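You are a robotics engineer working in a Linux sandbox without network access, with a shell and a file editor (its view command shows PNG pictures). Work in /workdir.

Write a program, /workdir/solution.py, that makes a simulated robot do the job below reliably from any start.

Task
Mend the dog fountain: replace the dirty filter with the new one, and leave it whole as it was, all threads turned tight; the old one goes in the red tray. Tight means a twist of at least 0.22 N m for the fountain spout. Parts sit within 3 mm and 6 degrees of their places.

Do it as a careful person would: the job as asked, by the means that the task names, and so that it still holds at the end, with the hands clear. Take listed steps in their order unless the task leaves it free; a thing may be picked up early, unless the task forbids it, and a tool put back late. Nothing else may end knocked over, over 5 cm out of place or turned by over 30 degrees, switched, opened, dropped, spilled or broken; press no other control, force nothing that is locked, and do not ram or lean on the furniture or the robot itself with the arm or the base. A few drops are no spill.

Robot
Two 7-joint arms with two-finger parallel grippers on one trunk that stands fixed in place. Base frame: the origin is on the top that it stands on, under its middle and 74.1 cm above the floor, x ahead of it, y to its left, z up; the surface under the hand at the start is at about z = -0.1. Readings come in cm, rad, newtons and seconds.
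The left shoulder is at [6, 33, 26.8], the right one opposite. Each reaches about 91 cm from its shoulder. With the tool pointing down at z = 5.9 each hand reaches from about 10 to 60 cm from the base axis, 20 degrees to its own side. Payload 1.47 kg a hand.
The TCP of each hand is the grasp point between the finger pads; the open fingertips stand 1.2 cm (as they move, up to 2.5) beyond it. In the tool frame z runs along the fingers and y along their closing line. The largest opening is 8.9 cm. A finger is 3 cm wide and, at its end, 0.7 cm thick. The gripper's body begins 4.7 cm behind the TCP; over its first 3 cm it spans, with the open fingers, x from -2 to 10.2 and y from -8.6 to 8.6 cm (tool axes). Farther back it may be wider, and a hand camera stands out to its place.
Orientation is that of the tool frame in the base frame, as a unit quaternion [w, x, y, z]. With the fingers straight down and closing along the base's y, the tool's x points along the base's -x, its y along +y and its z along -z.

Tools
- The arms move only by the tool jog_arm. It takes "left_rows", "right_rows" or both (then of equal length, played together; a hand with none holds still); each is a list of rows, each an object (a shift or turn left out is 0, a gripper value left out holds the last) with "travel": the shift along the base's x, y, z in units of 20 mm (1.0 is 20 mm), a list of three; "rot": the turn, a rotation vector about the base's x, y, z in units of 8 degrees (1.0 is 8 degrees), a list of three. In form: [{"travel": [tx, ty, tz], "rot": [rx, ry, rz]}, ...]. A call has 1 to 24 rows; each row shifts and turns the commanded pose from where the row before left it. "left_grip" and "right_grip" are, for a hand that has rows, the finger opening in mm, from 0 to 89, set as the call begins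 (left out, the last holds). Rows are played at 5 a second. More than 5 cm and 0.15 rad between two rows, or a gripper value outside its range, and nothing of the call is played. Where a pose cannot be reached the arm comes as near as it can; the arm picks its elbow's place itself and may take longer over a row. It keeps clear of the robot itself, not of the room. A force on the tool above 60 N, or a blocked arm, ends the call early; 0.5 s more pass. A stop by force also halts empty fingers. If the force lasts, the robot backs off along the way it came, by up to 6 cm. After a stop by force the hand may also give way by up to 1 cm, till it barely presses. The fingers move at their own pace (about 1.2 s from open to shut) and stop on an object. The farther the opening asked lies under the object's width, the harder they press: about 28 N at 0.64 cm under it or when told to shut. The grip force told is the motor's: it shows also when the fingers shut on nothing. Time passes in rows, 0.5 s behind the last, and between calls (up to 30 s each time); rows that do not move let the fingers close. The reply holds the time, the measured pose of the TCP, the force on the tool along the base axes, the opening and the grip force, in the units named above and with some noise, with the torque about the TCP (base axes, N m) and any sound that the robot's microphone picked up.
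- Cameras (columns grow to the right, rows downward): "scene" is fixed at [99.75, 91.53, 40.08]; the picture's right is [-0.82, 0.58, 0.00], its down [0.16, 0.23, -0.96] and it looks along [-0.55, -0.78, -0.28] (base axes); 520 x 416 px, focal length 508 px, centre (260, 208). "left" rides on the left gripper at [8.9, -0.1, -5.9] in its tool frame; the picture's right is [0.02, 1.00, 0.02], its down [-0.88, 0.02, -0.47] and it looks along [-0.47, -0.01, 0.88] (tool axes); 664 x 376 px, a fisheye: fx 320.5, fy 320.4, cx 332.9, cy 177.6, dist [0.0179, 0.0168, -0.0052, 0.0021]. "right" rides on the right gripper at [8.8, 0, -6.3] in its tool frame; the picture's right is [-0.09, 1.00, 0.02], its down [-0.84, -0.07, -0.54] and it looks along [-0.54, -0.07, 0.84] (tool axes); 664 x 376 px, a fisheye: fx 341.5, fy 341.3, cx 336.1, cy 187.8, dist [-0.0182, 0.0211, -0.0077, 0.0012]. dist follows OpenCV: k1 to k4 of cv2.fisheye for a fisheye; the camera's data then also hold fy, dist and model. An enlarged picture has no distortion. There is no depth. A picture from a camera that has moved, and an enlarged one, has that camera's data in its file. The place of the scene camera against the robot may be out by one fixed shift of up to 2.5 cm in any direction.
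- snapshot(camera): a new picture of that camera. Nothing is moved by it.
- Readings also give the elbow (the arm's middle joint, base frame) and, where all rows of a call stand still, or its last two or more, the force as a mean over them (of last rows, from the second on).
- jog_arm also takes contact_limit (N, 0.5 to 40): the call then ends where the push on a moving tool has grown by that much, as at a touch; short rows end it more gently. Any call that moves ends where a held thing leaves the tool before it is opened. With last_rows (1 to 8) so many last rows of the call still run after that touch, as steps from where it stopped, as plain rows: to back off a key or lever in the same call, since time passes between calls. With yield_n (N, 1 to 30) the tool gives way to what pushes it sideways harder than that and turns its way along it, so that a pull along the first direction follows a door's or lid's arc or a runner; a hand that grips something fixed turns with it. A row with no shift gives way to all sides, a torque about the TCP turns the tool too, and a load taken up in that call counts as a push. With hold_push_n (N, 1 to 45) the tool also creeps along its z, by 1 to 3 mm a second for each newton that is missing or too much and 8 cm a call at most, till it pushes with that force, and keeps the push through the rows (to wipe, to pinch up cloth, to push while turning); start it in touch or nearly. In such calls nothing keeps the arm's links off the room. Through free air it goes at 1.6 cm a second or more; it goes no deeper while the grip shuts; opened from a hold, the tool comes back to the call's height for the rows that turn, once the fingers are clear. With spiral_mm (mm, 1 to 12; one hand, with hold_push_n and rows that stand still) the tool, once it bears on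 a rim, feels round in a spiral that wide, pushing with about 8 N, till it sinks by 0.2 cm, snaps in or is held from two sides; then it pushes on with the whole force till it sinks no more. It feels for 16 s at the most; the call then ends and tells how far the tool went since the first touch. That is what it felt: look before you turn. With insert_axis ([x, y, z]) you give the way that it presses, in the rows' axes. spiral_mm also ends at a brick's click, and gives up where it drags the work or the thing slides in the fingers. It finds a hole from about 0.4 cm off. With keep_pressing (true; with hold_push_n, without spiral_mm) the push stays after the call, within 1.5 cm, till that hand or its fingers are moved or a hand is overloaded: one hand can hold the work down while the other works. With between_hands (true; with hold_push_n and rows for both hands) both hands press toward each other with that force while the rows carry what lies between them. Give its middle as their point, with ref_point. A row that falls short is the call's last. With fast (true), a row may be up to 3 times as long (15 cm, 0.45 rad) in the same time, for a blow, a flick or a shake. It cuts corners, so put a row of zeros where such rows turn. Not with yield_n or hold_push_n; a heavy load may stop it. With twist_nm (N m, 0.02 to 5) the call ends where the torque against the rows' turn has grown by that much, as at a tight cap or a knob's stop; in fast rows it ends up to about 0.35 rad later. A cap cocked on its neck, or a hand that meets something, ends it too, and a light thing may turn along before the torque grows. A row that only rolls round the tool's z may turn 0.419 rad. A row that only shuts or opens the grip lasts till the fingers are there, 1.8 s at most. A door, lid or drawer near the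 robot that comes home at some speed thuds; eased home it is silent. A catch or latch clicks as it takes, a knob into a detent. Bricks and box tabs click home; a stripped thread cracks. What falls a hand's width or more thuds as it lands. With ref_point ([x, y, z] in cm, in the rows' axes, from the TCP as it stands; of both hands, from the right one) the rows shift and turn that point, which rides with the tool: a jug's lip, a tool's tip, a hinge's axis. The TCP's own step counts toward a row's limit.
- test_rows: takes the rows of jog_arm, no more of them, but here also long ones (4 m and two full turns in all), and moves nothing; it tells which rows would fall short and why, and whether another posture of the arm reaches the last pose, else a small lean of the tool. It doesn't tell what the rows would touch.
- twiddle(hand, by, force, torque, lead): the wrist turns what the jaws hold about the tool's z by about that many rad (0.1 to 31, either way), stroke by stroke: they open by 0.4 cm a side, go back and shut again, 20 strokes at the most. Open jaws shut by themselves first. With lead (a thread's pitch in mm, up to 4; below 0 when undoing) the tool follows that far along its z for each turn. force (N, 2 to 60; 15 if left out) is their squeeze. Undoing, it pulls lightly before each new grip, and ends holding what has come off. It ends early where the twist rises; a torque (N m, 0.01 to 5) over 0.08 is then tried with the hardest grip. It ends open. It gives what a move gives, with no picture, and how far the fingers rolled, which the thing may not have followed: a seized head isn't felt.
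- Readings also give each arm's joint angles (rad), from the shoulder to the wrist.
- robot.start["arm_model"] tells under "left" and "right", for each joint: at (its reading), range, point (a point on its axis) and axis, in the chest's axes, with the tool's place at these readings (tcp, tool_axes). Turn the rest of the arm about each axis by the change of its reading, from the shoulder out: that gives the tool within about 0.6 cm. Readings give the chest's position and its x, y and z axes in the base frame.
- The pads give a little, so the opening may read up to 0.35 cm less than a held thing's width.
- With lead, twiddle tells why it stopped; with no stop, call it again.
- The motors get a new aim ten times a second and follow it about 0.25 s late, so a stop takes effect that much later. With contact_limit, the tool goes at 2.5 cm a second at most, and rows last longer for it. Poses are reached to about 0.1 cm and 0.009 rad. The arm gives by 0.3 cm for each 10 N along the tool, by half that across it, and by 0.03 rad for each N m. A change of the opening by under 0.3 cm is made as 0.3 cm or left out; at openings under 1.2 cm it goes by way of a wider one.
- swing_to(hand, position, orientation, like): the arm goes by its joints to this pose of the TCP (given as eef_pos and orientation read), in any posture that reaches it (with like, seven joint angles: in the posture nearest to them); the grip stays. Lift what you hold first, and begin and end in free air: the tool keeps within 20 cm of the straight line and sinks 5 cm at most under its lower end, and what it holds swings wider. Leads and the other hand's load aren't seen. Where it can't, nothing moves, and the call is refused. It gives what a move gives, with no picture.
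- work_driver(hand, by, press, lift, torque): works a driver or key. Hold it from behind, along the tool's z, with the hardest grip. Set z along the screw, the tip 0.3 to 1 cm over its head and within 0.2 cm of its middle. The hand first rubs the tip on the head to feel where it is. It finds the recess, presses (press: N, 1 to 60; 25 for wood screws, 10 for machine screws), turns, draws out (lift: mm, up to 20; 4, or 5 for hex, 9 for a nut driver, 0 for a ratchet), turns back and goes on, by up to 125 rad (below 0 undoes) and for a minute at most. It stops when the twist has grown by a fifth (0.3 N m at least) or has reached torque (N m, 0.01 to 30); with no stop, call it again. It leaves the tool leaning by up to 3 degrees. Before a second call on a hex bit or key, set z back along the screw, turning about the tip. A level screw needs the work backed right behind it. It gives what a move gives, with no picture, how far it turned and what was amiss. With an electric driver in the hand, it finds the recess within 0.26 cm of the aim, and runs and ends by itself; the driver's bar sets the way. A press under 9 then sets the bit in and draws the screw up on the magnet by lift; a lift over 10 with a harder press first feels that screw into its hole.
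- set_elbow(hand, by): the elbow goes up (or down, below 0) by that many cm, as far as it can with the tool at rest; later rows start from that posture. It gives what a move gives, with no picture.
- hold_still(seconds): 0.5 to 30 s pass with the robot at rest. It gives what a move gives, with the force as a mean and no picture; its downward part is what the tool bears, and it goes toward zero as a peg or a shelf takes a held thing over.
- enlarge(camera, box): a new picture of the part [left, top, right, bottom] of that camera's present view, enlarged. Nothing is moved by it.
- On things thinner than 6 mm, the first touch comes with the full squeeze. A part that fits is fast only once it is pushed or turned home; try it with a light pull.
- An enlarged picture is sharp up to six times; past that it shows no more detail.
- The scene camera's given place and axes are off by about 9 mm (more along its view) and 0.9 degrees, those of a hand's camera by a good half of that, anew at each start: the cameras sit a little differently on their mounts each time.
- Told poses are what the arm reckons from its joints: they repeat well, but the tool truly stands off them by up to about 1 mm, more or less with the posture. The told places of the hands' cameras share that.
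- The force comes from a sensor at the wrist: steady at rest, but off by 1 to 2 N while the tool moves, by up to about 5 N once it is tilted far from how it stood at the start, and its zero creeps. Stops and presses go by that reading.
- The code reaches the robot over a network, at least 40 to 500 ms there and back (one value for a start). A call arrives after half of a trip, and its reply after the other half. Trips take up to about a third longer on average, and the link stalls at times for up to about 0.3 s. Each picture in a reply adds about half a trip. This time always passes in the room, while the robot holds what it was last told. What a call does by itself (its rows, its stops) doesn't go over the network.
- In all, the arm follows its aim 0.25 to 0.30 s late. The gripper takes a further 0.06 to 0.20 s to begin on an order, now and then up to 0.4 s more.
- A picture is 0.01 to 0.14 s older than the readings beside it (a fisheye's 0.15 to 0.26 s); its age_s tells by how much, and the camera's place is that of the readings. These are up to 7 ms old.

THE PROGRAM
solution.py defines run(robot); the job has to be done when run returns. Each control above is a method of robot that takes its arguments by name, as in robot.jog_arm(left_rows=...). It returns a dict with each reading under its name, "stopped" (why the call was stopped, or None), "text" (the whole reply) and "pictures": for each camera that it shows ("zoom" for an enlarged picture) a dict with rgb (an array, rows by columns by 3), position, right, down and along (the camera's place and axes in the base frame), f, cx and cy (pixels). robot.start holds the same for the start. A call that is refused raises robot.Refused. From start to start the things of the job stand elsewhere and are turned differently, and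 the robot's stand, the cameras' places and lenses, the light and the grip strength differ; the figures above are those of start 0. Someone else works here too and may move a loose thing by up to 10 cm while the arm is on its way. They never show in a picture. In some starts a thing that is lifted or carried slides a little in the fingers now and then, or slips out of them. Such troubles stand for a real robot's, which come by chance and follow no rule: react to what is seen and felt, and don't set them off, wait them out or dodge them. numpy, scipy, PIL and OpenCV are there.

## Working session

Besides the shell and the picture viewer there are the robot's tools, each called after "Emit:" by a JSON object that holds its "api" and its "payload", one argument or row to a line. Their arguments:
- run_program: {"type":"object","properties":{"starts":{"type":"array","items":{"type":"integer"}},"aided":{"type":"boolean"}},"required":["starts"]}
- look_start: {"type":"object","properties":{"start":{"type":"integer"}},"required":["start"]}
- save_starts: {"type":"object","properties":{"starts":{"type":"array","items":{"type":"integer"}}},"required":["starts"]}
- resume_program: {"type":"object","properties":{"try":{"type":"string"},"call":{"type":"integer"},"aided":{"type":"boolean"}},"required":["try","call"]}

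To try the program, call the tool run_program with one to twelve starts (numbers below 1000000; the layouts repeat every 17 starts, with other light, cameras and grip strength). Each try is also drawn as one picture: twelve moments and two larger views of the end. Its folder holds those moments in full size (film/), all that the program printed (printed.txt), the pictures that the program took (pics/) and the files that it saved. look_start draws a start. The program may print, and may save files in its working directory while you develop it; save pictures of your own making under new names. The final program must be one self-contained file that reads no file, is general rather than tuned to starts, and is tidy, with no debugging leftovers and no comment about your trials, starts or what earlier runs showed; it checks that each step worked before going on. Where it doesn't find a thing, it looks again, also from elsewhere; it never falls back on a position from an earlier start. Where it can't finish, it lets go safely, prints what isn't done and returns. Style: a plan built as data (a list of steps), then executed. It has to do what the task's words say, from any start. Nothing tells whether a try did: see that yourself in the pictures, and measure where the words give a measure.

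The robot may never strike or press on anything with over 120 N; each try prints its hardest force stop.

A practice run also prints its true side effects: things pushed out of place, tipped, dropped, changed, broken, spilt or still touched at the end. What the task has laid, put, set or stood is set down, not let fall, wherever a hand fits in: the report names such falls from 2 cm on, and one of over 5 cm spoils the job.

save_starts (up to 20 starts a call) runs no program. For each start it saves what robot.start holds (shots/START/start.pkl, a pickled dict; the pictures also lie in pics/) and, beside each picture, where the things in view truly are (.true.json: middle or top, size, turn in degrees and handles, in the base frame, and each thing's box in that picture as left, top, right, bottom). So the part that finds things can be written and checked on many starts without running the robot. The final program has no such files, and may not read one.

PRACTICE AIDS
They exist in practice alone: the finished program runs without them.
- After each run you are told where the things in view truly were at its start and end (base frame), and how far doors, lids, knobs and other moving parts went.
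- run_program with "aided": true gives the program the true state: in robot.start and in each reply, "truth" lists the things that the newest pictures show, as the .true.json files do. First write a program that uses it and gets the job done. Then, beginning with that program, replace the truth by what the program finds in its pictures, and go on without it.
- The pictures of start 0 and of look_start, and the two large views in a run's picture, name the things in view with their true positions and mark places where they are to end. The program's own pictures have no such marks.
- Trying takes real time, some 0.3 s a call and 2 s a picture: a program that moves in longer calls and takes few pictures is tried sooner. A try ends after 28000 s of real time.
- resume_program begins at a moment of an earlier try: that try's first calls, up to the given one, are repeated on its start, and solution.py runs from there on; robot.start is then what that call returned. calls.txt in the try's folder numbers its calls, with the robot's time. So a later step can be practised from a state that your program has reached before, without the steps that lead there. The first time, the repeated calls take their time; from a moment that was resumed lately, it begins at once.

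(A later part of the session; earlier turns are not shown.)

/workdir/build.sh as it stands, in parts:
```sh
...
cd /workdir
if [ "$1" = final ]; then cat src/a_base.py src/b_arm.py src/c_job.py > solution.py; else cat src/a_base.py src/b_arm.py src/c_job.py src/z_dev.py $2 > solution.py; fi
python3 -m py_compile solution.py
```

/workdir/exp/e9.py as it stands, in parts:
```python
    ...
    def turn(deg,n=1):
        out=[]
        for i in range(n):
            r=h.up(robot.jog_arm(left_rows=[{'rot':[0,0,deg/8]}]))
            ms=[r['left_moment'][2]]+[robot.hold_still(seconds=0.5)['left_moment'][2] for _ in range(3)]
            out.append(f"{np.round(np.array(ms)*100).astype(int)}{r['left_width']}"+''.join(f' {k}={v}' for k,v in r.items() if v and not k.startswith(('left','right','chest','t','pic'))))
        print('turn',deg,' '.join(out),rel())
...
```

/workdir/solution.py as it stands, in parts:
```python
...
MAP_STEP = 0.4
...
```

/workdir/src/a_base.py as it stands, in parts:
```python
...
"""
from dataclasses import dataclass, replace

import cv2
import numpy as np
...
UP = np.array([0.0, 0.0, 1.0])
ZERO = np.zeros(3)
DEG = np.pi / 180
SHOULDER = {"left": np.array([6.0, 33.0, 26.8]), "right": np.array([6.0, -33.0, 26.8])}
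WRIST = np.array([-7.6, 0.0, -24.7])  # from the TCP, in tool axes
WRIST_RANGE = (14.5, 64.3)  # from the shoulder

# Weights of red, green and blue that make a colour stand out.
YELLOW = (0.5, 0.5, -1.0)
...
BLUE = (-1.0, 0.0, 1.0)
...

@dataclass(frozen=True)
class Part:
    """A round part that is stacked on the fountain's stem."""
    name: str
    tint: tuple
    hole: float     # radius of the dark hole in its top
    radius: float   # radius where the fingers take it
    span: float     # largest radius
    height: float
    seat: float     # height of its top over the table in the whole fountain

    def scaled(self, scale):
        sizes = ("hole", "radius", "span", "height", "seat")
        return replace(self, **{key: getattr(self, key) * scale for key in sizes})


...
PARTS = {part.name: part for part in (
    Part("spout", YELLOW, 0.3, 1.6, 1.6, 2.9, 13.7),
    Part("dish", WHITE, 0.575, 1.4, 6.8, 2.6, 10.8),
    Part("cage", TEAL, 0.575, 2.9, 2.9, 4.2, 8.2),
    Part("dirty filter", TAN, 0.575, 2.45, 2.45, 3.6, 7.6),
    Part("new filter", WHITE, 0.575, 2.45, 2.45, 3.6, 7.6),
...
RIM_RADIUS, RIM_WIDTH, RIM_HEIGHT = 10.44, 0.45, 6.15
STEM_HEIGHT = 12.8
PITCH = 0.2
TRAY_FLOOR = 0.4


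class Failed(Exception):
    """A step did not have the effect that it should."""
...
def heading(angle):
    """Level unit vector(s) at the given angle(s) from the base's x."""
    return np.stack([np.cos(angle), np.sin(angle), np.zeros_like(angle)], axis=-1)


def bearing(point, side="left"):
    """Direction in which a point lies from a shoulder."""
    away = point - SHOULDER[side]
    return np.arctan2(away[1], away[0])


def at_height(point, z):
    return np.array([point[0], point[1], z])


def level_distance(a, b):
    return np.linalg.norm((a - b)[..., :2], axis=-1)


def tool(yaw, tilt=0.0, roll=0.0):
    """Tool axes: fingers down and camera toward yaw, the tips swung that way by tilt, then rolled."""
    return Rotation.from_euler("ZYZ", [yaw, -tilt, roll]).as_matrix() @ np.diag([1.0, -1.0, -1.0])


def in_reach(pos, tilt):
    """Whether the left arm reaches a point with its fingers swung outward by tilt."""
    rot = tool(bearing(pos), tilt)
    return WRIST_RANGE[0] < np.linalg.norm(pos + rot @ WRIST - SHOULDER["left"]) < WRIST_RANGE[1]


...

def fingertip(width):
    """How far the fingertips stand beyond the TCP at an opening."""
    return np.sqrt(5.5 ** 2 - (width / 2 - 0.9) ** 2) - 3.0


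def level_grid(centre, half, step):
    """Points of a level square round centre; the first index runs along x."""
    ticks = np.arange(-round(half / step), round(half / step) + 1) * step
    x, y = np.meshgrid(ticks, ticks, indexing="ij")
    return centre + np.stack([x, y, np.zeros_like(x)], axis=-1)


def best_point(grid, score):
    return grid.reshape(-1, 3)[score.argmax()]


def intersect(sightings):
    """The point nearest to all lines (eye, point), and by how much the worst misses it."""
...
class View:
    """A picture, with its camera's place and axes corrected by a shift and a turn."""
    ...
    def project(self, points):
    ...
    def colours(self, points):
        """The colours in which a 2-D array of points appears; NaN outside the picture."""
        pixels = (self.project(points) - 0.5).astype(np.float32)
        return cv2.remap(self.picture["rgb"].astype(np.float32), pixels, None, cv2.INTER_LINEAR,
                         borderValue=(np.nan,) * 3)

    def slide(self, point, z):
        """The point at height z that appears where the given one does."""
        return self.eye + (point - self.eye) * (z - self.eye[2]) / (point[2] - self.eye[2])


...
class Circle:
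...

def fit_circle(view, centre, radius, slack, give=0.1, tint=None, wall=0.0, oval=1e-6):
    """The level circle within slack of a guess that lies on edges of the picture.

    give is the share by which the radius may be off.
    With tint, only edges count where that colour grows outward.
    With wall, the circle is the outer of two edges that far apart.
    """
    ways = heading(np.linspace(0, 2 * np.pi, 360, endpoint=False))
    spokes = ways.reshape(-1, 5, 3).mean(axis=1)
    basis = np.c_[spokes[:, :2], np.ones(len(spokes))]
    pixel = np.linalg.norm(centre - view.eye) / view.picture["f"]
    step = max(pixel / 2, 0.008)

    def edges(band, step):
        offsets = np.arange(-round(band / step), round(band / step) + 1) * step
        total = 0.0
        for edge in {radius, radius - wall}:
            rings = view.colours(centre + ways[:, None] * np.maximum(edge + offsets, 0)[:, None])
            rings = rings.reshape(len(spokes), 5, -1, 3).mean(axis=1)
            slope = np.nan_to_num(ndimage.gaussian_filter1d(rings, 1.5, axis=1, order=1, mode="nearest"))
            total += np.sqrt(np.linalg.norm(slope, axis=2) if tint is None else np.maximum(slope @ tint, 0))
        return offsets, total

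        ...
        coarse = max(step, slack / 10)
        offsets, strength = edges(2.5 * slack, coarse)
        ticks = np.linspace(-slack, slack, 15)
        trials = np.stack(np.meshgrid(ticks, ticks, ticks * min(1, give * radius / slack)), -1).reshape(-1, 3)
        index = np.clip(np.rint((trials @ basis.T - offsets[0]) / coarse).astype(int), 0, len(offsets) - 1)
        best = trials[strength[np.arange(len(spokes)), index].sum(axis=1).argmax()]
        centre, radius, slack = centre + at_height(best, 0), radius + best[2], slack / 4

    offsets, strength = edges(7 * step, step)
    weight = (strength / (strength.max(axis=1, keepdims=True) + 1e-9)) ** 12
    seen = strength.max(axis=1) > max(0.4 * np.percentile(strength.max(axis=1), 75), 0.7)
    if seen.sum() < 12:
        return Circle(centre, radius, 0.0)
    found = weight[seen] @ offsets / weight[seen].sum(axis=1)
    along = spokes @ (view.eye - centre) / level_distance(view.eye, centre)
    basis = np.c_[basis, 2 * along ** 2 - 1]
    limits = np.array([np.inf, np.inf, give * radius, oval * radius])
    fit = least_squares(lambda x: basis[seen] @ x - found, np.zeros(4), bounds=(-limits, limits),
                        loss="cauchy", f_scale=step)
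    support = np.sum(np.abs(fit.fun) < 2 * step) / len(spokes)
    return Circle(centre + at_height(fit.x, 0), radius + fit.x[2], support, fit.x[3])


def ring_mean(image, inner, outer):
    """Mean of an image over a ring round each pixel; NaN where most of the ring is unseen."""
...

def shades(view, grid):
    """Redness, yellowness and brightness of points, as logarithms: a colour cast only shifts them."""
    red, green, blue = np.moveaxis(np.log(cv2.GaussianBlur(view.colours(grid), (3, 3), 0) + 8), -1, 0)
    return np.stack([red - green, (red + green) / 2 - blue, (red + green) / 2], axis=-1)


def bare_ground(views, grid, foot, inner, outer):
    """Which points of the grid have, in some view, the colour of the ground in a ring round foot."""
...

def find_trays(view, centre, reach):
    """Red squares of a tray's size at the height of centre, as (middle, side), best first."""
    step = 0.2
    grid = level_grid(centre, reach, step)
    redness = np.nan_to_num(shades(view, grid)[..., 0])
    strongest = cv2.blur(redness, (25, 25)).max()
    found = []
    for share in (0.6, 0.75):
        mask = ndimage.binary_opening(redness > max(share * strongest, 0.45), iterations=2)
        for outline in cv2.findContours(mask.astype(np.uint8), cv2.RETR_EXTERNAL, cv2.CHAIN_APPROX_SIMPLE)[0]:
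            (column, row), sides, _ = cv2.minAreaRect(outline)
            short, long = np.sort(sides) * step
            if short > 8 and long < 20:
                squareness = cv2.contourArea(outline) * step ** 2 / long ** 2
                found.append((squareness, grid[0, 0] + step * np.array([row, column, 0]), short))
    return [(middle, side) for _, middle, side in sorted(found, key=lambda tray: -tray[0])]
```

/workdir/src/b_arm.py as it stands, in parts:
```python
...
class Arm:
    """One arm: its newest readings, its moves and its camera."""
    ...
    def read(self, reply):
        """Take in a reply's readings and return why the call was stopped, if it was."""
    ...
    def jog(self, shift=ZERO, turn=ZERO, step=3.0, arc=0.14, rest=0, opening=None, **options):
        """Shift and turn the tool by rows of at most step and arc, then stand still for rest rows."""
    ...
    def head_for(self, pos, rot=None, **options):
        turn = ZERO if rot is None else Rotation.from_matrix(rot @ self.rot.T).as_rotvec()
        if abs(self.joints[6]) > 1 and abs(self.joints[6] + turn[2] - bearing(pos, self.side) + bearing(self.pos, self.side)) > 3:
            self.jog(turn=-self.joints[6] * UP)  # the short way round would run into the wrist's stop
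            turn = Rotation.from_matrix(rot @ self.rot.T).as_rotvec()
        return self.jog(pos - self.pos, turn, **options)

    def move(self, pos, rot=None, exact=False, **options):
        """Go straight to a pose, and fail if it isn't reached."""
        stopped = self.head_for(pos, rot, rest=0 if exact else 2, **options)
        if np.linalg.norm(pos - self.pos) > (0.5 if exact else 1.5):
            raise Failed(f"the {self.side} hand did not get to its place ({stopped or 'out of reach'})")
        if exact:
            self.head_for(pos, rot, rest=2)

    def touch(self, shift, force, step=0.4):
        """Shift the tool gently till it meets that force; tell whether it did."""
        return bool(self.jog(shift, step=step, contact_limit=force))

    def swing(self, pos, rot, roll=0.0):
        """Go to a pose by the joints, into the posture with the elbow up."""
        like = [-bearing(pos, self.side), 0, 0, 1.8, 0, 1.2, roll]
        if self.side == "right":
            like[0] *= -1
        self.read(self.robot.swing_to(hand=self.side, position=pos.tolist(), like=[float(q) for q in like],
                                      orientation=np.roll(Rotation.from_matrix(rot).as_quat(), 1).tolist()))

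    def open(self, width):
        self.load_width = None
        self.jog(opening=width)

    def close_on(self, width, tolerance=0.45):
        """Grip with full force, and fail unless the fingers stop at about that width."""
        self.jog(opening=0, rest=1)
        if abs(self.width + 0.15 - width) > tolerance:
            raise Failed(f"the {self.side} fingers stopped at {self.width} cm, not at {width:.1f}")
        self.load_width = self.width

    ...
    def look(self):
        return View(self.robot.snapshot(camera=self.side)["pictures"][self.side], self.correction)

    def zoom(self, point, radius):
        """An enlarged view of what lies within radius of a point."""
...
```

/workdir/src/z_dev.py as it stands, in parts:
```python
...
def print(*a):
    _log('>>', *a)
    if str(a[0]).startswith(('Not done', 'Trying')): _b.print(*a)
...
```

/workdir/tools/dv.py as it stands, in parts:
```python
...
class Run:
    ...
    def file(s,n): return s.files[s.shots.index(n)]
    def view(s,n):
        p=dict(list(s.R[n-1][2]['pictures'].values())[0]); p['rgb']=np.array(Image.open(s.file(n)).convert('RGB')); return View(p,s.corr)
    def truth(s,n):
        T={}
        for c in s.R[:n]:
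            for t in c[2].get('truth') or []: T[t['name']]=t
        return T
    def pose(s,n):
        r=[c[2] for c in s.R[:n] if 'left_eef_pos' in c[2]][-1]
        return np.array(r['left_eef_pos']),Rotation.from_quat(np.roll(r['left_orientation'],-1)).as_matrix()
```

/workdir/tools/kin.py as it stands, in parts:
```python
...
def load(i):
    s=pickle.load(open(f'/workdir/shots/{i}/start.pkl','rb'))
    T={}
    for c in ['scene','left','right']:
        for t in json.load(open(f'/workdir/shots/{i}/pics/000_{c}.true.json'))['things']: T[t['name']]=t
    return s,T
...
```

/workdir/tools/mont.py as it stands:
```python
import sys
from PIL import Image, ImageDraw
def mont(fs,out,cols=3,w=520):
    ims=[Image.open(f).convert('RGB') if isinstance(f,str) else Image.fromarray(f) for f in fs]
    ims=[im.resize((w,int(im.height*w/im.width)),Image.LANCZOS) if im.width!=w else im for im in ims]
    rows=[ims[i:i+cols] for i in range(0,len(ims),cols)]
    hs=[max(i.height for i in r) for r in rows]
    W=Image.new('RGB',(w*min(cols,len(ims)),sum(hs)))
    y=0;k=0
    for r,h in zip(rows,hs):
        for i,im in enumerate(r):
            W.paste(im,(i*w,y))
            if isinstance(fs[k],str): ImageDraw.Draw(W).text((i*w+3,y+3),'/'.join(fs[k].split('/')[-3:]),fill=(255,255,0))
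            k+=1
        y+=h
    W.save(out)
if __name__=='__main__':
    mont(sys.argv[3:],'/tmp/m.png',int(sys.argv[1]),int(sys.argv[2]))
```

```bash
cd /workdir && cat > tools/mkset.py <<'E'
exec(open('/workdir/tools/dv.py').read())
N={'spout':'fountain spout','dish':'drinking dish','cage':'filter cage','new filter':'new filter','dirty filter':'dirty filter'}
S=[]
for d in sorted(glob.glob('/workdir/runs/01[6-9]_*')+glob.glob('/workdir/runs/021_*')):
    r=Run(d); sc=getattr(r,'scale',0.93)
    for n in r.shots:
        if r.R[n-1][0]!='snapshot' or r.R[n-1][1]['camera']!='left': continue
        T=r.truth(n); v=None; p,R=r.pose(n)
        for name,tn in N.items():
            if tn not in T: continue
            t=T[tn]; top=np.array([*t['centre'][:2],t['foot_top_z'][1]]); b=T['fountain bowl']; loose=t['foot_top_z'][0]<b['foot_top_z'][0]+1 or (name=='dish' and t['foot_top_z'][0]<b['foot_top_z'][0]+5)
            if not(loose or (name=='spout' and n<12)): continue
            if name=='cage' and level_distance(np.array(T['drinking dish']['centre']),top)<3: continue
            v=v or r.view(n); px=v.project(top)
            if not(25<px[0]<640 and 20<px[1]<245) or np.linalg.norm(top-v.eye)>48 or (v.eye-top)[2]<level_distance(v.eye,top)*1.1: continue
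            S.append((d.split('/')[-1],n,name,loose,sc,top,v.picture,r.corr))
pickle.dump(S,open('/tmp/set.pkl','wb'))
from collections import Counter; print(Counter((s[2],s[3]) for s in S))
E
python3 tools/mkset.py; ls runs/015_start3; python3 -c "
import pickle; c=pickle.load(open('/workdir/runs/015_start3/cal.pkl','rb')); print(type(c),len(c)); x=c[0] if isinstance(c,list) else c; print(type(x), list(x.keys()) if isinstance(x,dict) else [type(y) for y in x])"; ls -d runs/015* shots/* | wc -l
```

```text
Counter({('new filter', True): 57, ('spout', False): 55, ('spout', True): 45, ('dish', True): 31, ('cage', True): 19})
cal.pkl
calls.txt
film
film.png
pics
printed.txt
solution.py
<class 'tuple'> 4
<class 'tuple'> [<class 'list'>, <class 'list'>, <class 'dict'>, <class 'dict'>]
49
```

```bash
cd /workdir && cat > /tmp/b.py <<'E'
exec(open('/workdir/tools/dv.py').read())
from multiprocessing import Pool
S=pickle.load(open('/tmp/set.pkl','rb'))
TINT={'spout':lambda r,g,b: np.minimum(r,g)-b-np.abs(r-g),'dish':lambda r,g,b: np.minimum(r,b),'new filter':lambda r,g,b: np.minimum(r,b),'cage':lambda r,g,b: np.minimum(g,1.3*b)-r-np.maximum(b-g,0)}
def find_tops2(view, part, centre, reach):
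    step = 0.1
    grid = level_grid(centre, reach + part.span + 3, step)
    light = view.colours(grid) @ (0.5,0.5,0)
    hole = ring_mean(light, 0, 0.7 * part.hole / step)
    zone = (1.4 * part.hole / step, 0.8 * part.radius / step)
    face = ring_mean(light, *zone)
    mottle = np.sqrt(np.maximum(ring_mean(light ** 2, *zone) - face ** 2, 0))
    dark = (face - mottle - hole) / (face + 20)
    tint = TINT[part.name](*np.moveaxis(view.colours(grid - 0.4*part.height * UP), -1, 0))
    edge = part.span + 0.2 * part.height
    body = ring_mean(tint, 0, 0.9 * part.span / step) - ring_mean(tint, edge / step, (edge + 1) / step)
    score = np.nan_to_num(np.clip(dark, 0, 0.2) * np.maximum(body, 0)) / 0.2
    score[level_distance(grid, centre) > reach] = 0
    peaks = (score == ndimage.maximum_filter(score, 21)) & (score > 1)
    return sorted(zip(score[peaks], grid[peaks], dark[peaks]), key=lambda peak: -peak[0])[:8]
def one(s):
    run,n,name,loose,sc,top,pic,corr=s; cv2.setNumThreads(1)
    v=View(pic,corr if loose else np.zeros(6)); part=PARTS[name].scaled(sc if loose else 1)
    c=top if loose else v.slide(top,13.7); o=[]
    for f in (find_tops,find_tops2):
        L=f(v,part,c,25); t=[x for x in L if level_distance(x[1],c)<1.3]; w=[x[0] for x in L if level_distance(x[1],c)>=1.3]
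        o+=[t[0][0] if t else 0,max(w+[0])]
    return o+[t[0][2] if t else 0]
with Pool(6) as p: O=np.array(p.map(one,S))
for key in sorted({(s[2],s[3]) for s in S}):
    I=[i for i,s in enumerate(S) if (s[2],s[3])==key]; A=O[I]
    print(key,'old true',np.percentile(A[:,0],[0,10,50]),'false',np.percentile(A[:,1],[90,100]),'new true',np.percentile(A[:,2],[0,10,50]),'false',np.percentile(A[:,3],[90,100]),'dark',np.percentile(A[:,4],[0,10,50]))
    print('   bad',[(S[i][0][:3]+S[i][0][9:],S[i][1],round(O[i,2]),round(O[i,3])) for i in I if O[i,2]<max(20,1.3*O[i,3])])
E
nproc; time python3 /tmp/b.py
```

```text
2
('cage', True) old true [ 89.77  94.65 113.18] false [ 0.   13.63] new true [121.71 131.34 151.9 ] false [40.08 47.82] dark [0.2  0.21 0.33]
   bad []
('dish', True) old true [ 0.    0.   86.56] false [52.25 87.56] new true [ 55.14  78.86 106.99] false [50.74 56.32] dark [0.2  0.21 0.25]
   bad []
('new filter', True) old true [ 95.09 117.87 134.67] false [ 10.75 107.56] new true [112.83 118.83 131.74] false [19.05 36.94] dark [0.21 0.25 0.4 ]
   bad []
('spout', False) old true [ 0.   39.77 75.53] false [0. 0.] new true [ 65.56  75.15 117.56] false [42.16 49.68] dark [0.25 0.32 0.41]
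   bad []
('spout', True) old true [ 0.   16.72 42.79] false [0. 0.] new true [46.19 62.79 97.39] false [65.39 89.09] dark [0.2  0.22 0.31]
   bad [('02138', 186, 47, 83), ('02138', 192, 46, 81), ('02138', 242, 64, 89), ('02140', 209, 61, 54), ('02140', 231, 67, 65), ('02140', 232, 66, 64), ('02140', 234, 70, 67), ('02140', 235, 69, 66), ('02140', 237, 62, 60), ('02140', 238, 65, 63)]
real	0m30.267s
user	0m56.277s
sys	0m3.276s
```

```bash
cd /workdir && cat > /tmp/a.py <<'E'
exec(open('/workdir/tools/dv.py').read())
F=[]
for s in (38,43,47):
    r=Run('021_start%d'%s); L=r.log.split('\n')
    for key in ('== lift_off dirty filter','== discard','== pick_up new'):
        i=[k for k,l in enumerate(L) if l.startswith(key)][0]
        n=int([l for l in L[i:] if ' snapshot' in l][0].split()[0]); F.append(r.file(n))
mont(F,'/tmp/m.png',3,520)
E
python3 /tmp/a.py
```

```text
(no output)
```

View /tmp/m.png

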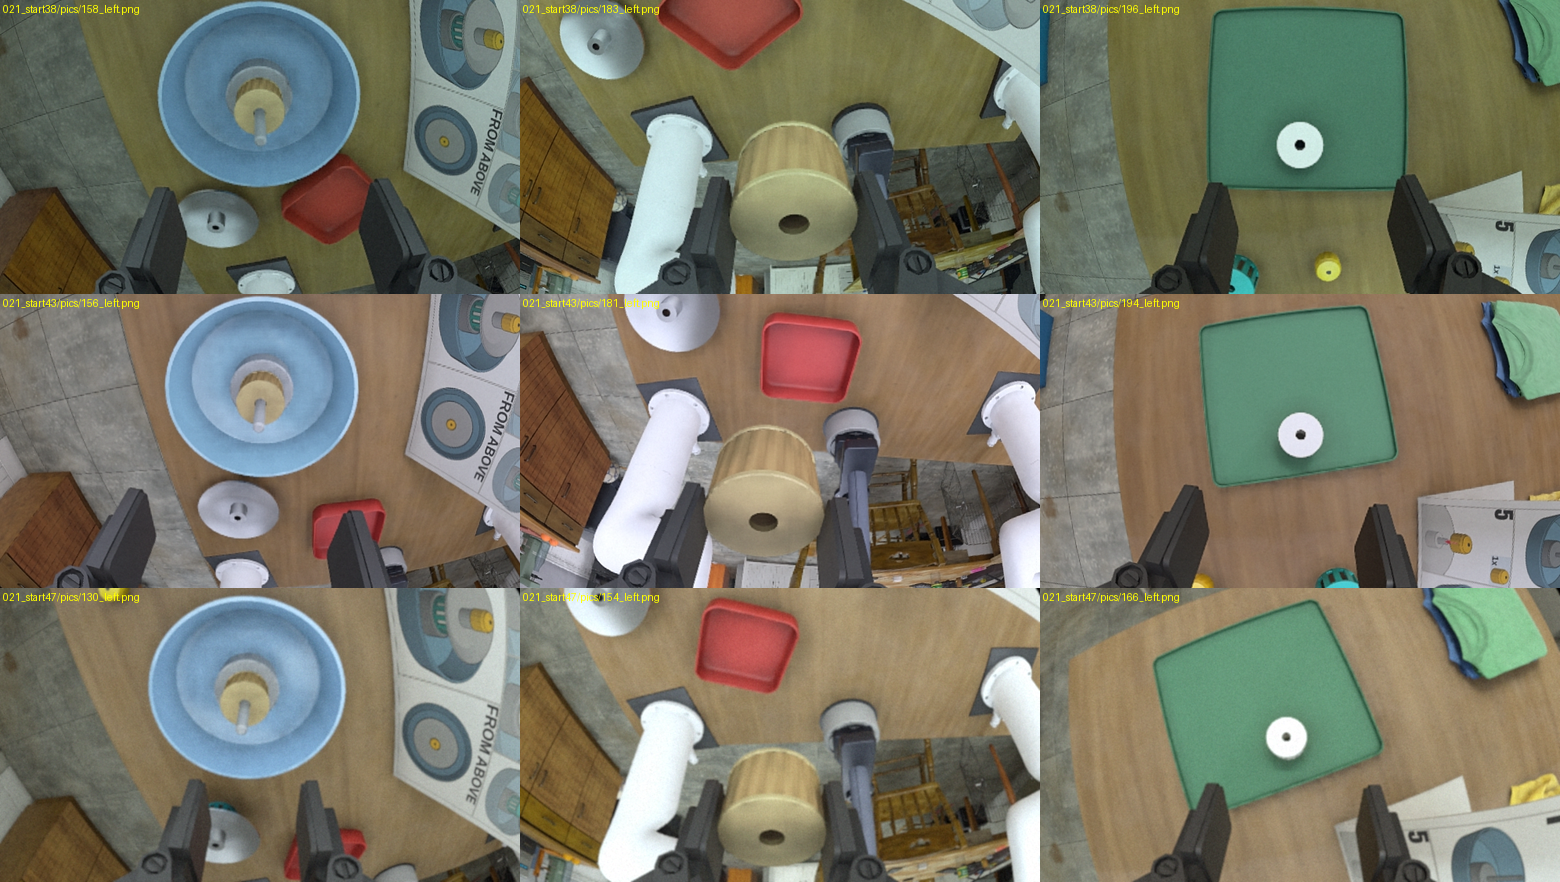

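```bash
cd /workdir && n=$(grep -n "Not done" runs/019_start12/log.txt | head -1 | cut -d: -f1); sed -n "$((n-9)),$((n+1))p" runs/019_start12/log.txt | sed "s/ q \[[^]]*\]//" | cut -c1-330; cat > /tmp/a.py <<'E'
exec(open('/workdir/tools/dv.py').read())
for d in sorted(glob.glob('/workdir/runs/021_*')+glob.glob('/workdir/runs/019_*')):
    r=Run(d)
    if 'dish weighs' not in r.log: continue
    T={}; G=[]
    for c in r.R:
        t={x['name']:x for x in c[2].get('truth') or []}
        if 'drinking dish' in t and 'filter cage' in t and level_distance(np.array(t['drinking dish']['centre']),np.array(t['filter cage']['centre']))<1:
            g=round(t['drinking dish']['centre'][2]-t['filter cage']['centre'][2],1)
            if g<4.5: G.append(g)
    print(d[-11:],r.scale,sorted(set(G)),[(a[:5],round(float(b),1)) for a,b in re.findall(r'>> (.*) weighs (\S+)',r.log)],[(a[:5],b.split()[-1]) for a,b in re.findall(r'set down (.*) \[(.*)\]',r.log)], set(re.findall(r"'(sound\w*|heard\w*)': '(.{30})",r.log)))
E
python3 /tmp/a.py; grep -h ">> strokes\|spout over" runs/021_*/log.txt | cut -c1-70
```

```text
   foot [54.46 16.41 -0.53] scale 1.066 corr 
139 268.9 jog l  [54.39, 16.38, 22.88] F [-0.7, 0.4, -0.2] Mz 0.0 w 7.77 
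140 270.6 jog l {'left_grip': 68.23} [54.41, 16.48, 16.1] F [-0.4, 0.3, 0.0] Mz -0.01 w 6.85 
141 274.4 jog l {'contact_limit': 5} [54.5, 16.44, 8.61] F [-0.4, 0.1, 0.2] Mz 0.0 w 6.85 
142 275.8 jog l  [54.4, 16.4, 8.6] F [-0.4, 0.1, 0.0] Mz 0.0 w 6.85 
  == grasp dirty filter
143 277.6 jog l {'left_grip': 0.0} [54.41, 16.36, 8.62] F [-0.9, -0.2, 0.1] Mz 0.0 w 5.11 
144 282.2 jog l {'contact_limit': 25} [54.49, 16.37, 18.29] F [-0.8, 0.2, 0.1] Mz -0.01 w 0.59 {'stopped': 'stopped in row 20 (left hand): the held thing left the tool; the commanded pose is now the measured one'}
      T dirty filter [54.3, 16.5, 13.1] 7 170.0 [10.9, 15.3]
>> Not done: lift_off ['dirty filter'] the part slipped out of the fingers
145 snapshot {'camera': 'left'}
/019_start1 1.073 [3.6] [('dish', 1.3), ('cage', 0.4), ('dirty', 0.3)] [('spout', '-0.01'), ('dish', '-4.53'), ('cage', '0.'), ('dirty', '0.21')] set()
019_start12 1.066 [3.6] [('dish', 0.8), ('cage', 0.4)] [('spout', '0.07'), ('dish', '-4.51'), ('cage', '-0.25')] set()
019_start13 0.943 [3.1, 3.2] [('dish', 2.0), ('dirty', 0.5)] [('spout', '0.07'), ('dish', '0.02'), ('dirty', '0.')] set()
019_start14 0.941 [3.1, 3.2] [('dish', 1.8)] [('spout', '0.09'), ('dish', '-0.')] set()
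/019_start3 0.978 [3.3, 3.4] [('dish', 1.3), ('dirty', 2.3)] [('spout', '0.01'), ('dish', '-0.02'), ('dirty', '0.12')] set()
/019_start4 1.052 [3.6] [('dish', 0.9), ('cage', 0.4), ('dirty', 0.7)] [('spout', '-0.01'), ('dish', '-4.5'), ('cage', '-0.01'), ('dirty', '-0.04')] set()
/019_start7 0.931 [3.1, 3.2] [('dish', 1.2)] [('spout', '0.1'), ('dish', '-0.01')] set()
/019_start8 0.938 [3.1, 3.2] [('dish', 0.9)] [('spout', '0.11'), ('dish', '0.')] set()
021_start35 1.069 [3.6] [('dish', 1.7), ('cage', 0.1), ('dirty', 0.5)] [('spout', '-0.06'), ('dish', '-4.52'), ('cage', '-0.06'), ('dirty', '0.15')] set()
021_start36 0.956 [3.2, 3.3] [('dish', 1.3), ('dirty', 0.3)] [('spout', '-0.05'), ('dish', '0.01'), ('dirty', '0.03')] set()
021_start38 1.055 [3.6] [('dish', 2.6), ('cage', 0.1), ('dirty', 0.2)] [('spout', '0.07'), ('dish', '-4.45'), ('cage', '0.03'), ('dirty', '-0.01')] set()
021_start39 1.038 [3.5, 3.6] [('dish', 1.8), ('cage', 0.1), ('dirty', 0.7)] [('spout', '0.05'), ('dish', '-4.34'), ('cage', '0.02'), ('dirty', '-0.04')] set()
021_start40 1.064 [3.7] [('dish', 0.7), ('cage', 0.4), ('dirty', 0.9)] [('spout', '-0.4'), ('dish', '-4.5'), ('cage', '0.02'), ('dirty', '-0.')] set()
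021_start41 0.93 [3.1, 3.2] [('dish', 1.9), ('dirty', 1.2)] [('spout', '0.01'), ('dish', '0.03'), ('dirty', '0.19')] set()
021_start43 1.074 [3.6, 3.7, 4.1] [('dish', 2.3), ('cage', 0.4), ('dirty', 0.1)] [('spout', '-0.08'), ('dish', '-4.52'), ('cage', '-0.03'), ('dirty', '0.85')] set()
021_start44 0.942 [3.1, 3.2] [('dish', 1.0), ('dirty', 0.1)] [('spout', '0.09'), ('dish', '-0.'), ('dirty', '-0.03')] set()
021_start46 1.063 [3.6] [('dish', 2.6), ('cage', 0.5), ('dirty', 0.7)] [('spout', '0.01'), ('dish', '-4.44'), ('cage', '-0.05'), ('dirty', '-0.04')] set()
021_start47 0.937 [3.1, 3.2] [('dish', 1.1), ('dirty', 1.5)] [('spout', '0.05'), ('dish', '-0.'), ('dirty', '-0.04')] set()
021_start48 0.935 [3.1, 3.2] [('dish', 1.2), ('dirty', 0.4)] [('spout', '-0.02'), ('dish', '-0.02'), ('dirty', '0.37')] set()
>> strokes 9 0.1480758212196974 0.026091485485154685
>> spout over seat [ 0.06 -0.13 -0.08]
>> strokes 9 0.05889275133262868 0.027182632529548792
>> spout over seat [ 0.02 -0.11  0.05]
>> strokes 7 0.12774517391760004 0.01664108592525568
>> spout over seat [-0.07 -0.08  0.11]
>> strokes 9 0.2119417557530078 0.20758733748129635
>> spout over seat [-0.   -0.14 -0.02]
>> strokes 8 0.05454400845367068 0.02487172378681625
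>> spout over seat [0.02 0.09 0.06]
>> strokes 10 0.025594748680768834 0.014417434341793559
>> spout over seat [-0.13 -0.08  0.11]
>> strokes 7 0.1012986789831411 0.07285349389418527
>> spout over seat [-0.03 -0.04  0.03]
>> strokes 7 0.05227077524804248 0.017716379564702418
>> spout over seat [-0.06 -0.13 -0.05]
```

```bash
cd /workdir && for r in runs/021_*; do echo ${r##*start} $(grep -h ">> depth" $r/log.txt | awk '{printf "%s %.2f %.2f | ", substr($3,1,4), $(NF-2), $NF}'); done; grep -il "click\|thud\|sound" runs/02[01]_*/log.txt runs/019*/log.txt; n=$(grep -n "depth dirty" runs/021_start43/log.txt | cut -d: -f1); sed -n "$((n-1)),$((n+12))p" runs/021_start43/log.txt | sed "s/ q \[[^]]*\]//" | cut -c1-150
```

```text
35 dish 0.74 1.40 | cage 0.27 4.65 | dirt 0.90 4.66 |
36 dish 0.84 1.07 | dirt 0.23 4.74 |
38 dish 0.76 1.35 | cage 0.30 4.56 | dirt 0.91 4.58 |
39 dish 0.91 1.17 | cage 0.19 4.59 | dirt 0.81 4.59 |
40 dish 0.73 1.40 | cage 0.30 4.60 | dirt 0.92 4.62 |
41 dish 0.73 1.13 | dirt 0.15 4.69 |
42
43 dish 0.72 1.43 | cage 0.31 4.63 | dirt 0.96 4.63 |
44 dish 0.80 1.08 | dirt 0.30 4.60 |
46 dish 0.80 1.33 | cage 0.26 4.63 | dirt 0.91 4.62 |
47 dish 0.80 1.08 | dirt 0.23 4.64 |
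48 dish 0.80 1.07 | dirt 0.25 4.62 |
138 261.6 jog l {'contact_limit': 4} [48.88, 14.78, 9.03] F [0.4, -0.9, 1.4] Mz 0.01 w 6.88 {'stopped': "stopped in row 18 (left hand): the force on t
>> depth dirty filter 0.9570843054787286 stem 4.627267189988602
139 263.0 jog l  [48.85, 14.8, 9.14] F [0.2, -0.8, 0.4] Mz 0.0 w 6.88 
  == grasp dirty filter
140 264.7 jog l {'left_grip': 0.0} [48.82, 14.83, 9.14] F [-0.7, -0.2, 0.7] Mz 0.0 w 5.16 
141 269.6 jog l {'contact_limit': 25} [48.83, 14.79, 19.76] F [-0.1, -0.4, 0.3] Mz 0.0 w 5.16 
      T dirty filter [48.8, 14.8, 16.1] 2 151.0 [14.0, 18.1]
142 271.0 jog l  [48.82, 14.79, 19.7] F [-0.2, -0.6, 0.4] Mz 0.01 w 5.16 
>> dirty filter weighs 0.09999999999999998
  == free_bowl
143 272.3 jog r {'right_grip': 25.0} [41.66, 6.61, 7.18] F [-0.3, -0.4, -0.4] Mz 0.0 w 2.52 
144 275.6 jog r  [36.78, 1.04, 37.09] F [-0.1, -0.5, 0.2] Mz 0.01 w 2.52 
145 277.8 swi r  [32.01, -16.96, 43.02] F [0.0, -0.6, 0.2] Mz 0.01 w 2.52 
== discard dirty filter
```

```bash
cd /workdir && python3 - <<'E'
import pickle,glob
R=pickle.load(open('runs/021_start35/rec.pkl','rb'))
print([l for l in R[168][2]['text'].split('\n') if not l.startswith(('left','right','chest','time'))], R[168][2]['stopped'])
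print([l for l in R[168][2]['text'].split('\n') if 'reach' in l])
import re,collections
C=collections.Counter()
for f in glob.glob('runs/0[12]*/rec.pkl'):
    for c in pickle.load(open(f,'rb')):
        if len(c)!=3 or not isinstance(c[2],dict): break
        for l in c[2].get('text','').split('\n'):
            if not l.startswith(('left_','right_','chest','time')): C[re.sub(r'[-\d.]+','#',l)[:130]]+=1
for k,v in C.most_common(30): print(v,k)
E
```

```text
[] None
['left hand out of reach, approached as far as the arm can: row 4 (row 4: the arm is stretched; short by 2.2 cm and 0.0 rad)']
4021 left joints allow a turn about the tool's z of: [#, #]
619 taken
526 right joints allow a turn about the tool's z of: [#, #]
370 # times; it has an f, cx and cy of its own
195 stopped in row # (left hand): the force on the tool changed by as much as was asked; the commanded pose now lies on the row's line
87 stops so far: #, the hardest at # N
27 stopped in row # (left hand): the torque grew by the amount asked; the commanded pose is now the measured one
8 stopped in row # (left hand): the held thing left the tool; the commanded pose is now the measured one
7 the left tool went since the first touch: [#, #, #]
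7 stopped in row # (left hand): the force on the tool changed by as much as was asked (hand on the other arm); the commanded pose no
2 stopped in row # (left hand): it sank and bears again, or is held from two sides; the commanded pose is now the measured one
2 left hand out of reach, approached as far as the arm can: row # (row #: the arm would meet the other arm; short by # cm and # rad)
1 stopped in row # (left hand): the force on the tool passed its limit at # N (the readings are from after the stop); the commanded 
1 left hand out of reach, approached as far as the arm can: row # (row #: the arm is stretched; short by # cm and # rad)
```

```bash
cd /workdir && grep -n "left the tool" runs/0[12]*/log.txt | sed "s/ q \[[^]]*\]//; s/{'stopped.*//" | cut -c1-170; grep -c "hand on the other arm" runs/0[12]*/log.txt | grep -v ":0"
```

```text
runs/016_start1/log.txt:284:110 219.1 jog l {'contact_limit': 40} [43.4, 20.75, 19.46] F [0.0, 0.3, 0.0] Mz 0.01 w 0.0 
runs/017_start0/log.txt:194:120 258.0 jog l {'contact_limit': 18} [57.57, 28.21, 16.37] F [0.0, -0.1, 0.0] Mz 0.01 w 0.0 
runs/017_start0/log.txt:229:140 300.2 jog l {'contact_limit': 18} [57.38, 27.85, 16.56] F [-0.3, -0.1, 0.1] Mz 0.02 w 0.0 
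runs/017_start0/log.txt:267:160 341.9 jog l {'contact_limit': 18} [57.1, 27.48, 16.4] F [-0.5, -0.2, 0.4] Mz 0.0 w 0.0 
runs/017_start2/log.txt:209:134 288.2 jog l {'contact_limit': 18} [45.5, 24.6, 16.28] F [-0.1, -0.3, 0.2] Mz 0.0 w 0.0 
runs/017_start2/log.txt:244:154 330.0 jog l {'contact_limit': 18} [45.2, 24.5, 16.27] F [0.2, 0.2, 0.0] Mz 0.0 w 0.0 
runs/017_start2/log.txt:281:174 370.4 jog l {'contact_limit': 18} [44.81, 24.67, 16.17] F [0.1, -0.2, 0.3] Mz 0.01 w 0.0 
runs/019_start12/log.txt:249:144 282.2 jog l {'contact_limit': 25} [54.49, 16.37, 18.29] F [-0.8, 0.2, 0.1] Mz -0.01 w 0.59 
runs/019_start14/log.txt:6
runs/019_start3/log.txt:2
runs/019_start7/log.txt:4
runs/019_start8/log.txt:2
```

```bash
cd /workdir && cp -r src src_old && python3 - <<'E'
s=open('src/a_base.py').read()
a=s.index('# Weights of red'); b=s.index('@dataclass(frozen=True)')
s=s[:a]+'''
def yellow(red, green, blue):
    return np.minimum(red, green) - blue - np.abs(red - green)


def white(red, green, blue):
    return np.minimum(np.minimum(red, green), blue)


def teal(red, green, blue):
    return np.minimum(green, 1.3 * blue) - red - np.maximum(blue - green, 0)


def tan(red, green, blue):
    return np.clip(4 * (green - blue), 0, np.minimum(red, green))


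'''+s[b:]
s=s.replace("from dataclasses import dataclass, replace\n","from dataclasses import dataclass, replace\nfrom typing import Callable\n")
s=s.replace("    tint: tuple\n","    tint: Callable  # how strongly a colour speaks for it\n")
s=s.replace("""in the whole fountain
""","""in the whole fountain
    push: float     # force with which it is brought down the stem
    above: float    # how far over its top the TCP stands when it is gripped
""")
a=s.index('    Part("spout"'); b=s.index(')}\nRIM_')
s=s[:a]+'''    Part("spout", yellow, 0.297, 1.6, 1.6, 2.9, 13.7, 7, 0.2),
    Part("dish", white, 0.572, 1.4, 6.8, 2.6, 10.8, 4, 0.8),
    Part("cage", teal, 0.572, 2.9, 2.9, 4.2, 8.2, 4, 0.5),
    Part("dirty filter", tan, 0.572, 2.45, 2.45, 3.6, 7.6, 12, 0.1),
    Part("new filter", white, 0.572, 2.45, 2.45, 3.6, 7.6, 12, 0.2),
'''+s[b:]
a=s.index('def in_reach'); b=s.index('def fingertip')
s=s[:a]+'''def within_reach(pos, rot):
    """A point, shifted level by as little as it takes for the left tool to get there with these axes."""
    wrist = pos + rot @ WRIST - SHOULDER["left"]
    span = np.hypot(*wrist[:2])
    limits = np.sqrt(np.maximum(np.square(WRIST_RANGE) - wrist[2] ** 2, 0))
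    return pos + at_height(wrist, 0) * (np.clip(span, *limits) / span - 1)


def in_reach(pos, rot):
    return np.array_equal(pos, within_reach(pos, rot))


def least_tilt(point, lead=0.0):
    """The smallest tilt at which the left arm brings the spot lead beyond its TCP over a point, or None."""
    yaw = bearing(point)
    for tilt in sorted(np.arange(-30, 46) * DEG, key=abs):
        if in_reach(point - lead * np.sin(tilt) * heading(yaw), tool(yaw, tilt)):
            return tilt
    return None


'''+s[b:]
s=s.replace("""    radius: float
    support: float  # share of its round on which an edge lies
    oval: float = 0.0  # by how much the radius is longer along the line of sight, and shorter across it
""","""    radius: float
    oval: float     # by how much the radius is longer along the line of sight, and shorter across it
    support: float  # share of its round on which an edge lies
""")
s=s.replace("return Circle(centre, radius, 0.0)","return Circle(centre, radius, 0.0, 0.0)")
s=s.replace("radius + fit.x[2], support, fit.x[3])","radius + fit.x[2], fit.x[3], support)")
s=s.replace("give=0.1, tint=None, wall=0.0, oval=1e-6)","give=0.1, wall=0.0, hole=False)")
s=s.replace("""    With tint, only edges count where that colour grows outward.
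    With wall, the circle is the outer of two edges that far apart.
""","""    With wall, the circle is the outer of two edges that far apart.
    With hole, it is darker inside than outside, and may come out oval.
""")
s=s.replace("np.sqrt(np.linalg.norm(slope, axis=2) if tint is None else np.maximum(slope @ tint, 0))","np.sqrt(np.maximum(slope @ LIGHT, 0) if hole else np.linalg.norm(slope, axis=2))")
s=s.replace("offsets, strength = edges(7 * step, step)","offsets, strength = edges(max(7 * step, 0.2 * radius * hole), step)")
s=s.replace("give * radius, oval * radius])","give * radius, 0.2 * radius if hole else 1e-6])")
s=s.replace("WRIST_RANGE = (14.5, 64.3)  # from the shoulder\n","WRIST_RANGE = (14.5, 64.3)  # from the shoulder\nLIGHT, BLUE = (0.5, 0.5, 0.0), (-1.0, 0.0, 1.0)  # weights of red, green and blue\n")
a=s.index('def find_tops'); b=s.index('def shades')
s=s[:a]+'''def peaks(grid, score, least, count):
    """The points of a grid at which a score peaks, best first."""
    found = (score == ndimage.maximum_filter(score, 21)) & (score > least)
    return grid[found][np.argsort(-score[found])[:count]]


def hole_contrast(view, part, grid):
    """By what share each point is darker than an even face round it, for a hole of the part's size."""
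    light = view.colours(grid) @ LIGHT
    zone = (1.4 * part.hole / FINE_STEP, 0.8 * part.radius / FINE_STEP)
    face = ring_mean(light, *zone)
    mottle = np.sqrt(np.maximum(ring_mean(light ** 2, *zone) - face ** 2, 0))
    return np.nan_to_num((face - mottle - ring_mean(light, 0, 0.7 * part.hole / FINE_STEP)) / (face + 20))


def find_tops(view, part, z):
    """Places at height z that look like the top of a standing part, best first."""
    grid = level_grid(at_height(view.eye, z), 40, FINE_STEP)
    tint = part.tint(*np.moveaxis(view.colours(grid - 0.4 * part.height * UP), -1, 0))
    edge = part.span + 0.2 * part.height
    body = ring_mean(tint, 0, 0.9 * part.span / FINE_STEP) - ring_mean(tint, edge / FINE_STEP, (edge + 1) / FINE_STEP)
    return peaks(grid, np.nan_to_num(body) * np.clip(hole_contrast(view, part, grid) / 0.2, 0, 1), 15, 4)


def find_hole(view, part, near):
    """The hole in a part's top, as an enlarged view shows it at the height of a point near it, or None."""
    grid = level_grid(near, 4, FINE_STEP)
    for spot in peaks(grid, hole_contrast(view, part, grid), 0.03, 3):
        hole = fit_circle(view, spot, part.hole, 0.25, give=0.3, hole=True)
        if hole.support > 0.7:
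            return hole
    return None


def find_top(view, part, near):
    """Where a part's top is, by the size of its hole, and how far it leans toward the camera; or None."""
    hole = find_hole(view, part, near)
    if hole is None:
        return None
    across = hole.radius - hole.oval
    ray = (hole.centre - view.eye) * part.hole / across
    slope = np.arcsin(-ray[2] / np.linalg.norm(ray))
    lean = np.arcsin(min(np.sin(slope) * (hole.radius + hole.oval) / across, 1)) - slope
    return view.eye + ray, lean if slope < 75 * DEG else 0.0


'''+s[b:]
s=s.replace("TRAY_FLOOR = 0.4\n","TRAY_FLOOR = 0.4\nFINE_STEP, MAP_STEP = 0.1, 0.4  # of the grids on which parts are sought and the table is mapped\n")
open('src/a_base.py','w').write(s)

s=open('src/b_arm.py').read()
s=s.replace('''        if abs(self.joints[6]) > 1 and abs(self.joints[6] + turn[2] - bearing(pos, self.side) + bearing(self.pos, self.side)) > 3:
''','''        roll = self.joints[6] + turn[2] - bearing(pos, self.side) + bearing(self.pos, self.side)
        if rot is not None and abs(self.joints[6]) > 1 and abs(roll) > 3:
''')
s=s.replace('''    def swing(self''','''    def push_down(self, z, force, step=0.4):
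        """Lower the tool to a height, easing it past snags with that force; tell whether it got there."""
        while self.pos[2] > z + 0.1 and self.touch((z - self.pos[2]) * UP, force, step):
            snag = self.pos[2]
            self.jog(rest=2, hold_push_n=force, insert_axis=[0, 0, -1])
            if snag - self.pos[2] < 0.2:
                return False
        return True

    def land(self, z, force):
        """Lower the tool till it bears, slowly near the height where it should; return how much higher it is."""
        if self.push_down(z + 0.6, force):
            self.push_down(z - 0.8, force, step=0.12)
        return self.pos[2] - z

    def swing(self''')
open('src/b_arm.py','w').write(s)
E
cat > src/c_job.py <<'E'


# --------------------------------------------------------------------- job

# Poses from which the table is searched: distance and bearing from the left shoulder, height, tilt.
LOOKOUTS = [(42, -0.25, 38, 0.2), (68, -0.25, 34, 0.55), (32, -0.8, 36, 0.0), (52, 0.1, 38, 0.3)]
# Poses round the spout that gauge the camera: outward, leftward, upward, yaw and tilt in degrees.
GAUGE_POSES = [(-5, 0, 16, 0, 20), (0, 0, 7, -60, 0), (0, 0, 8, 30, 0), (0, 0, 6, 120, 0),
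               (0, 0, 2.2, 0, 0), (-3, 0, 4.5, 0, 40), (-3, 6, 13, 0, 5)]
STANDBY = np.array([32.0, -17.0, 43.0])  # of the right hand
STROKE = 120 * DEG
THREAD = 0.7  # how far over its seat the spout stands when it is just undone


def rim_tool(yaw):
    """Axes of the right tool when its fingers straddle the bowl's rim."""
    return tool(yaw, 15 * DEG, -90 * DEG)


@dataclass
class Grip:
    """How a part sits in the left hand."""
    part: Part
    top: np.ndarray  # in tool axes
    tilt: float      # of the tool, when the part stands upright


class Job:
    """What is known about the work, and the steps that change it."""

    def __init__(self, robot):
        self.left, self.right = Arm(robot, "left"), Arm(robot, "right")
        self.parts, self.scale = PARTS, 1.0
        self.foot = ZERO                # the fountain's axis, on the table
        self.spout_height = None        # of its top over the table, while it is on the stem
        self.on_stem = {"dirty filter", "cage", "dish", "spout"}
        self.paired = False             # whether the cage clings to the dish
        self.grid = self.bare = None    # a map of the table, and where it is bare
        self.red_tray = None
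        self.tops = {}                  # where the top of each loose part was last known to be
        self.berths = {}                # free places on the table, set aside for parts
        self.pushes_back = []           # sweeps that bring a drawn tray back to its place
        self.grip = None
        self.steadied = False           # whether the right hand is at the bowl

    # ---- moving about

    def on_axis(self, height):
        return self.foot + height * UP

    def overhead(self, point):
        """A point, raised if need be till the hand and its load would clear the fountain."""
        clear = 26 if self.grip and self.grip.part.name == "dish" else 22
        return at_height(point, max(point[2], self.foot[2] + clear * self.scale))

    def travel(self, pos, rot, **options):
        """Bring the left tool to a pose by a way that leads over the fountain."""
        arm = self.left
        if level_distance(pos, arm.pos) > 3:
            start, end = self.overhead(arm.pos), self.overhead(pos)
            way = [(start, arm.rot), (end, rot)]
            if abs(bearing(end) - bearing(start)) > 30 * DEG:
                span = level_distance(np.array([start, end]), SHOULDER["left"]).mean()
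                bend = SHOULDER["left"] + span * heading((bearing(start) + bearing(end)) / 2)
                way.insert(1, (at_height(bend, max(start[2], end[2])), rot))
            for point, axes in way:
                if min(np.linalg.norm(point - arm.pos), np.linalg.norm(point - pos)) > 0.5:
                    arm.move(within_reach(point, axes), axes)
        arm.move(pos, rot, **options)

    def look_at(self, point, distance, rot=None, high=0.0):
        """A view of a point from that far off, in which it lies the angle high above the middle."""
        arm = self.left
        for tilt in np.arange(0, 70, 5) * DEG:
            axes = tool(bearing(point), tilt) if rot is None else rot
            camera = arm.camera(ZERO, axes)
            pos = point - distance * camera.axes @ (0, -np.sin(high), np.cos(high)) - camera.eye
            if in_reach(pos, axes):
                break
        self.travel(within_reach(self.overhead(pos), axes), axes)
        if abs(arm.joints[2]) > 0.4 or arm.joints[5] < 0:  # the elbow has wandered or the wrist has flipped
            arm.swing(arm.pos, arm.rot, arm.joints[6])
        return arm.look()

    def lookouts(self, first=None):
        """Views of a place, if one is given, and then of the whole work area, taken one by one."""
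        if first is not None:
            yield self.look_at(first, 32)
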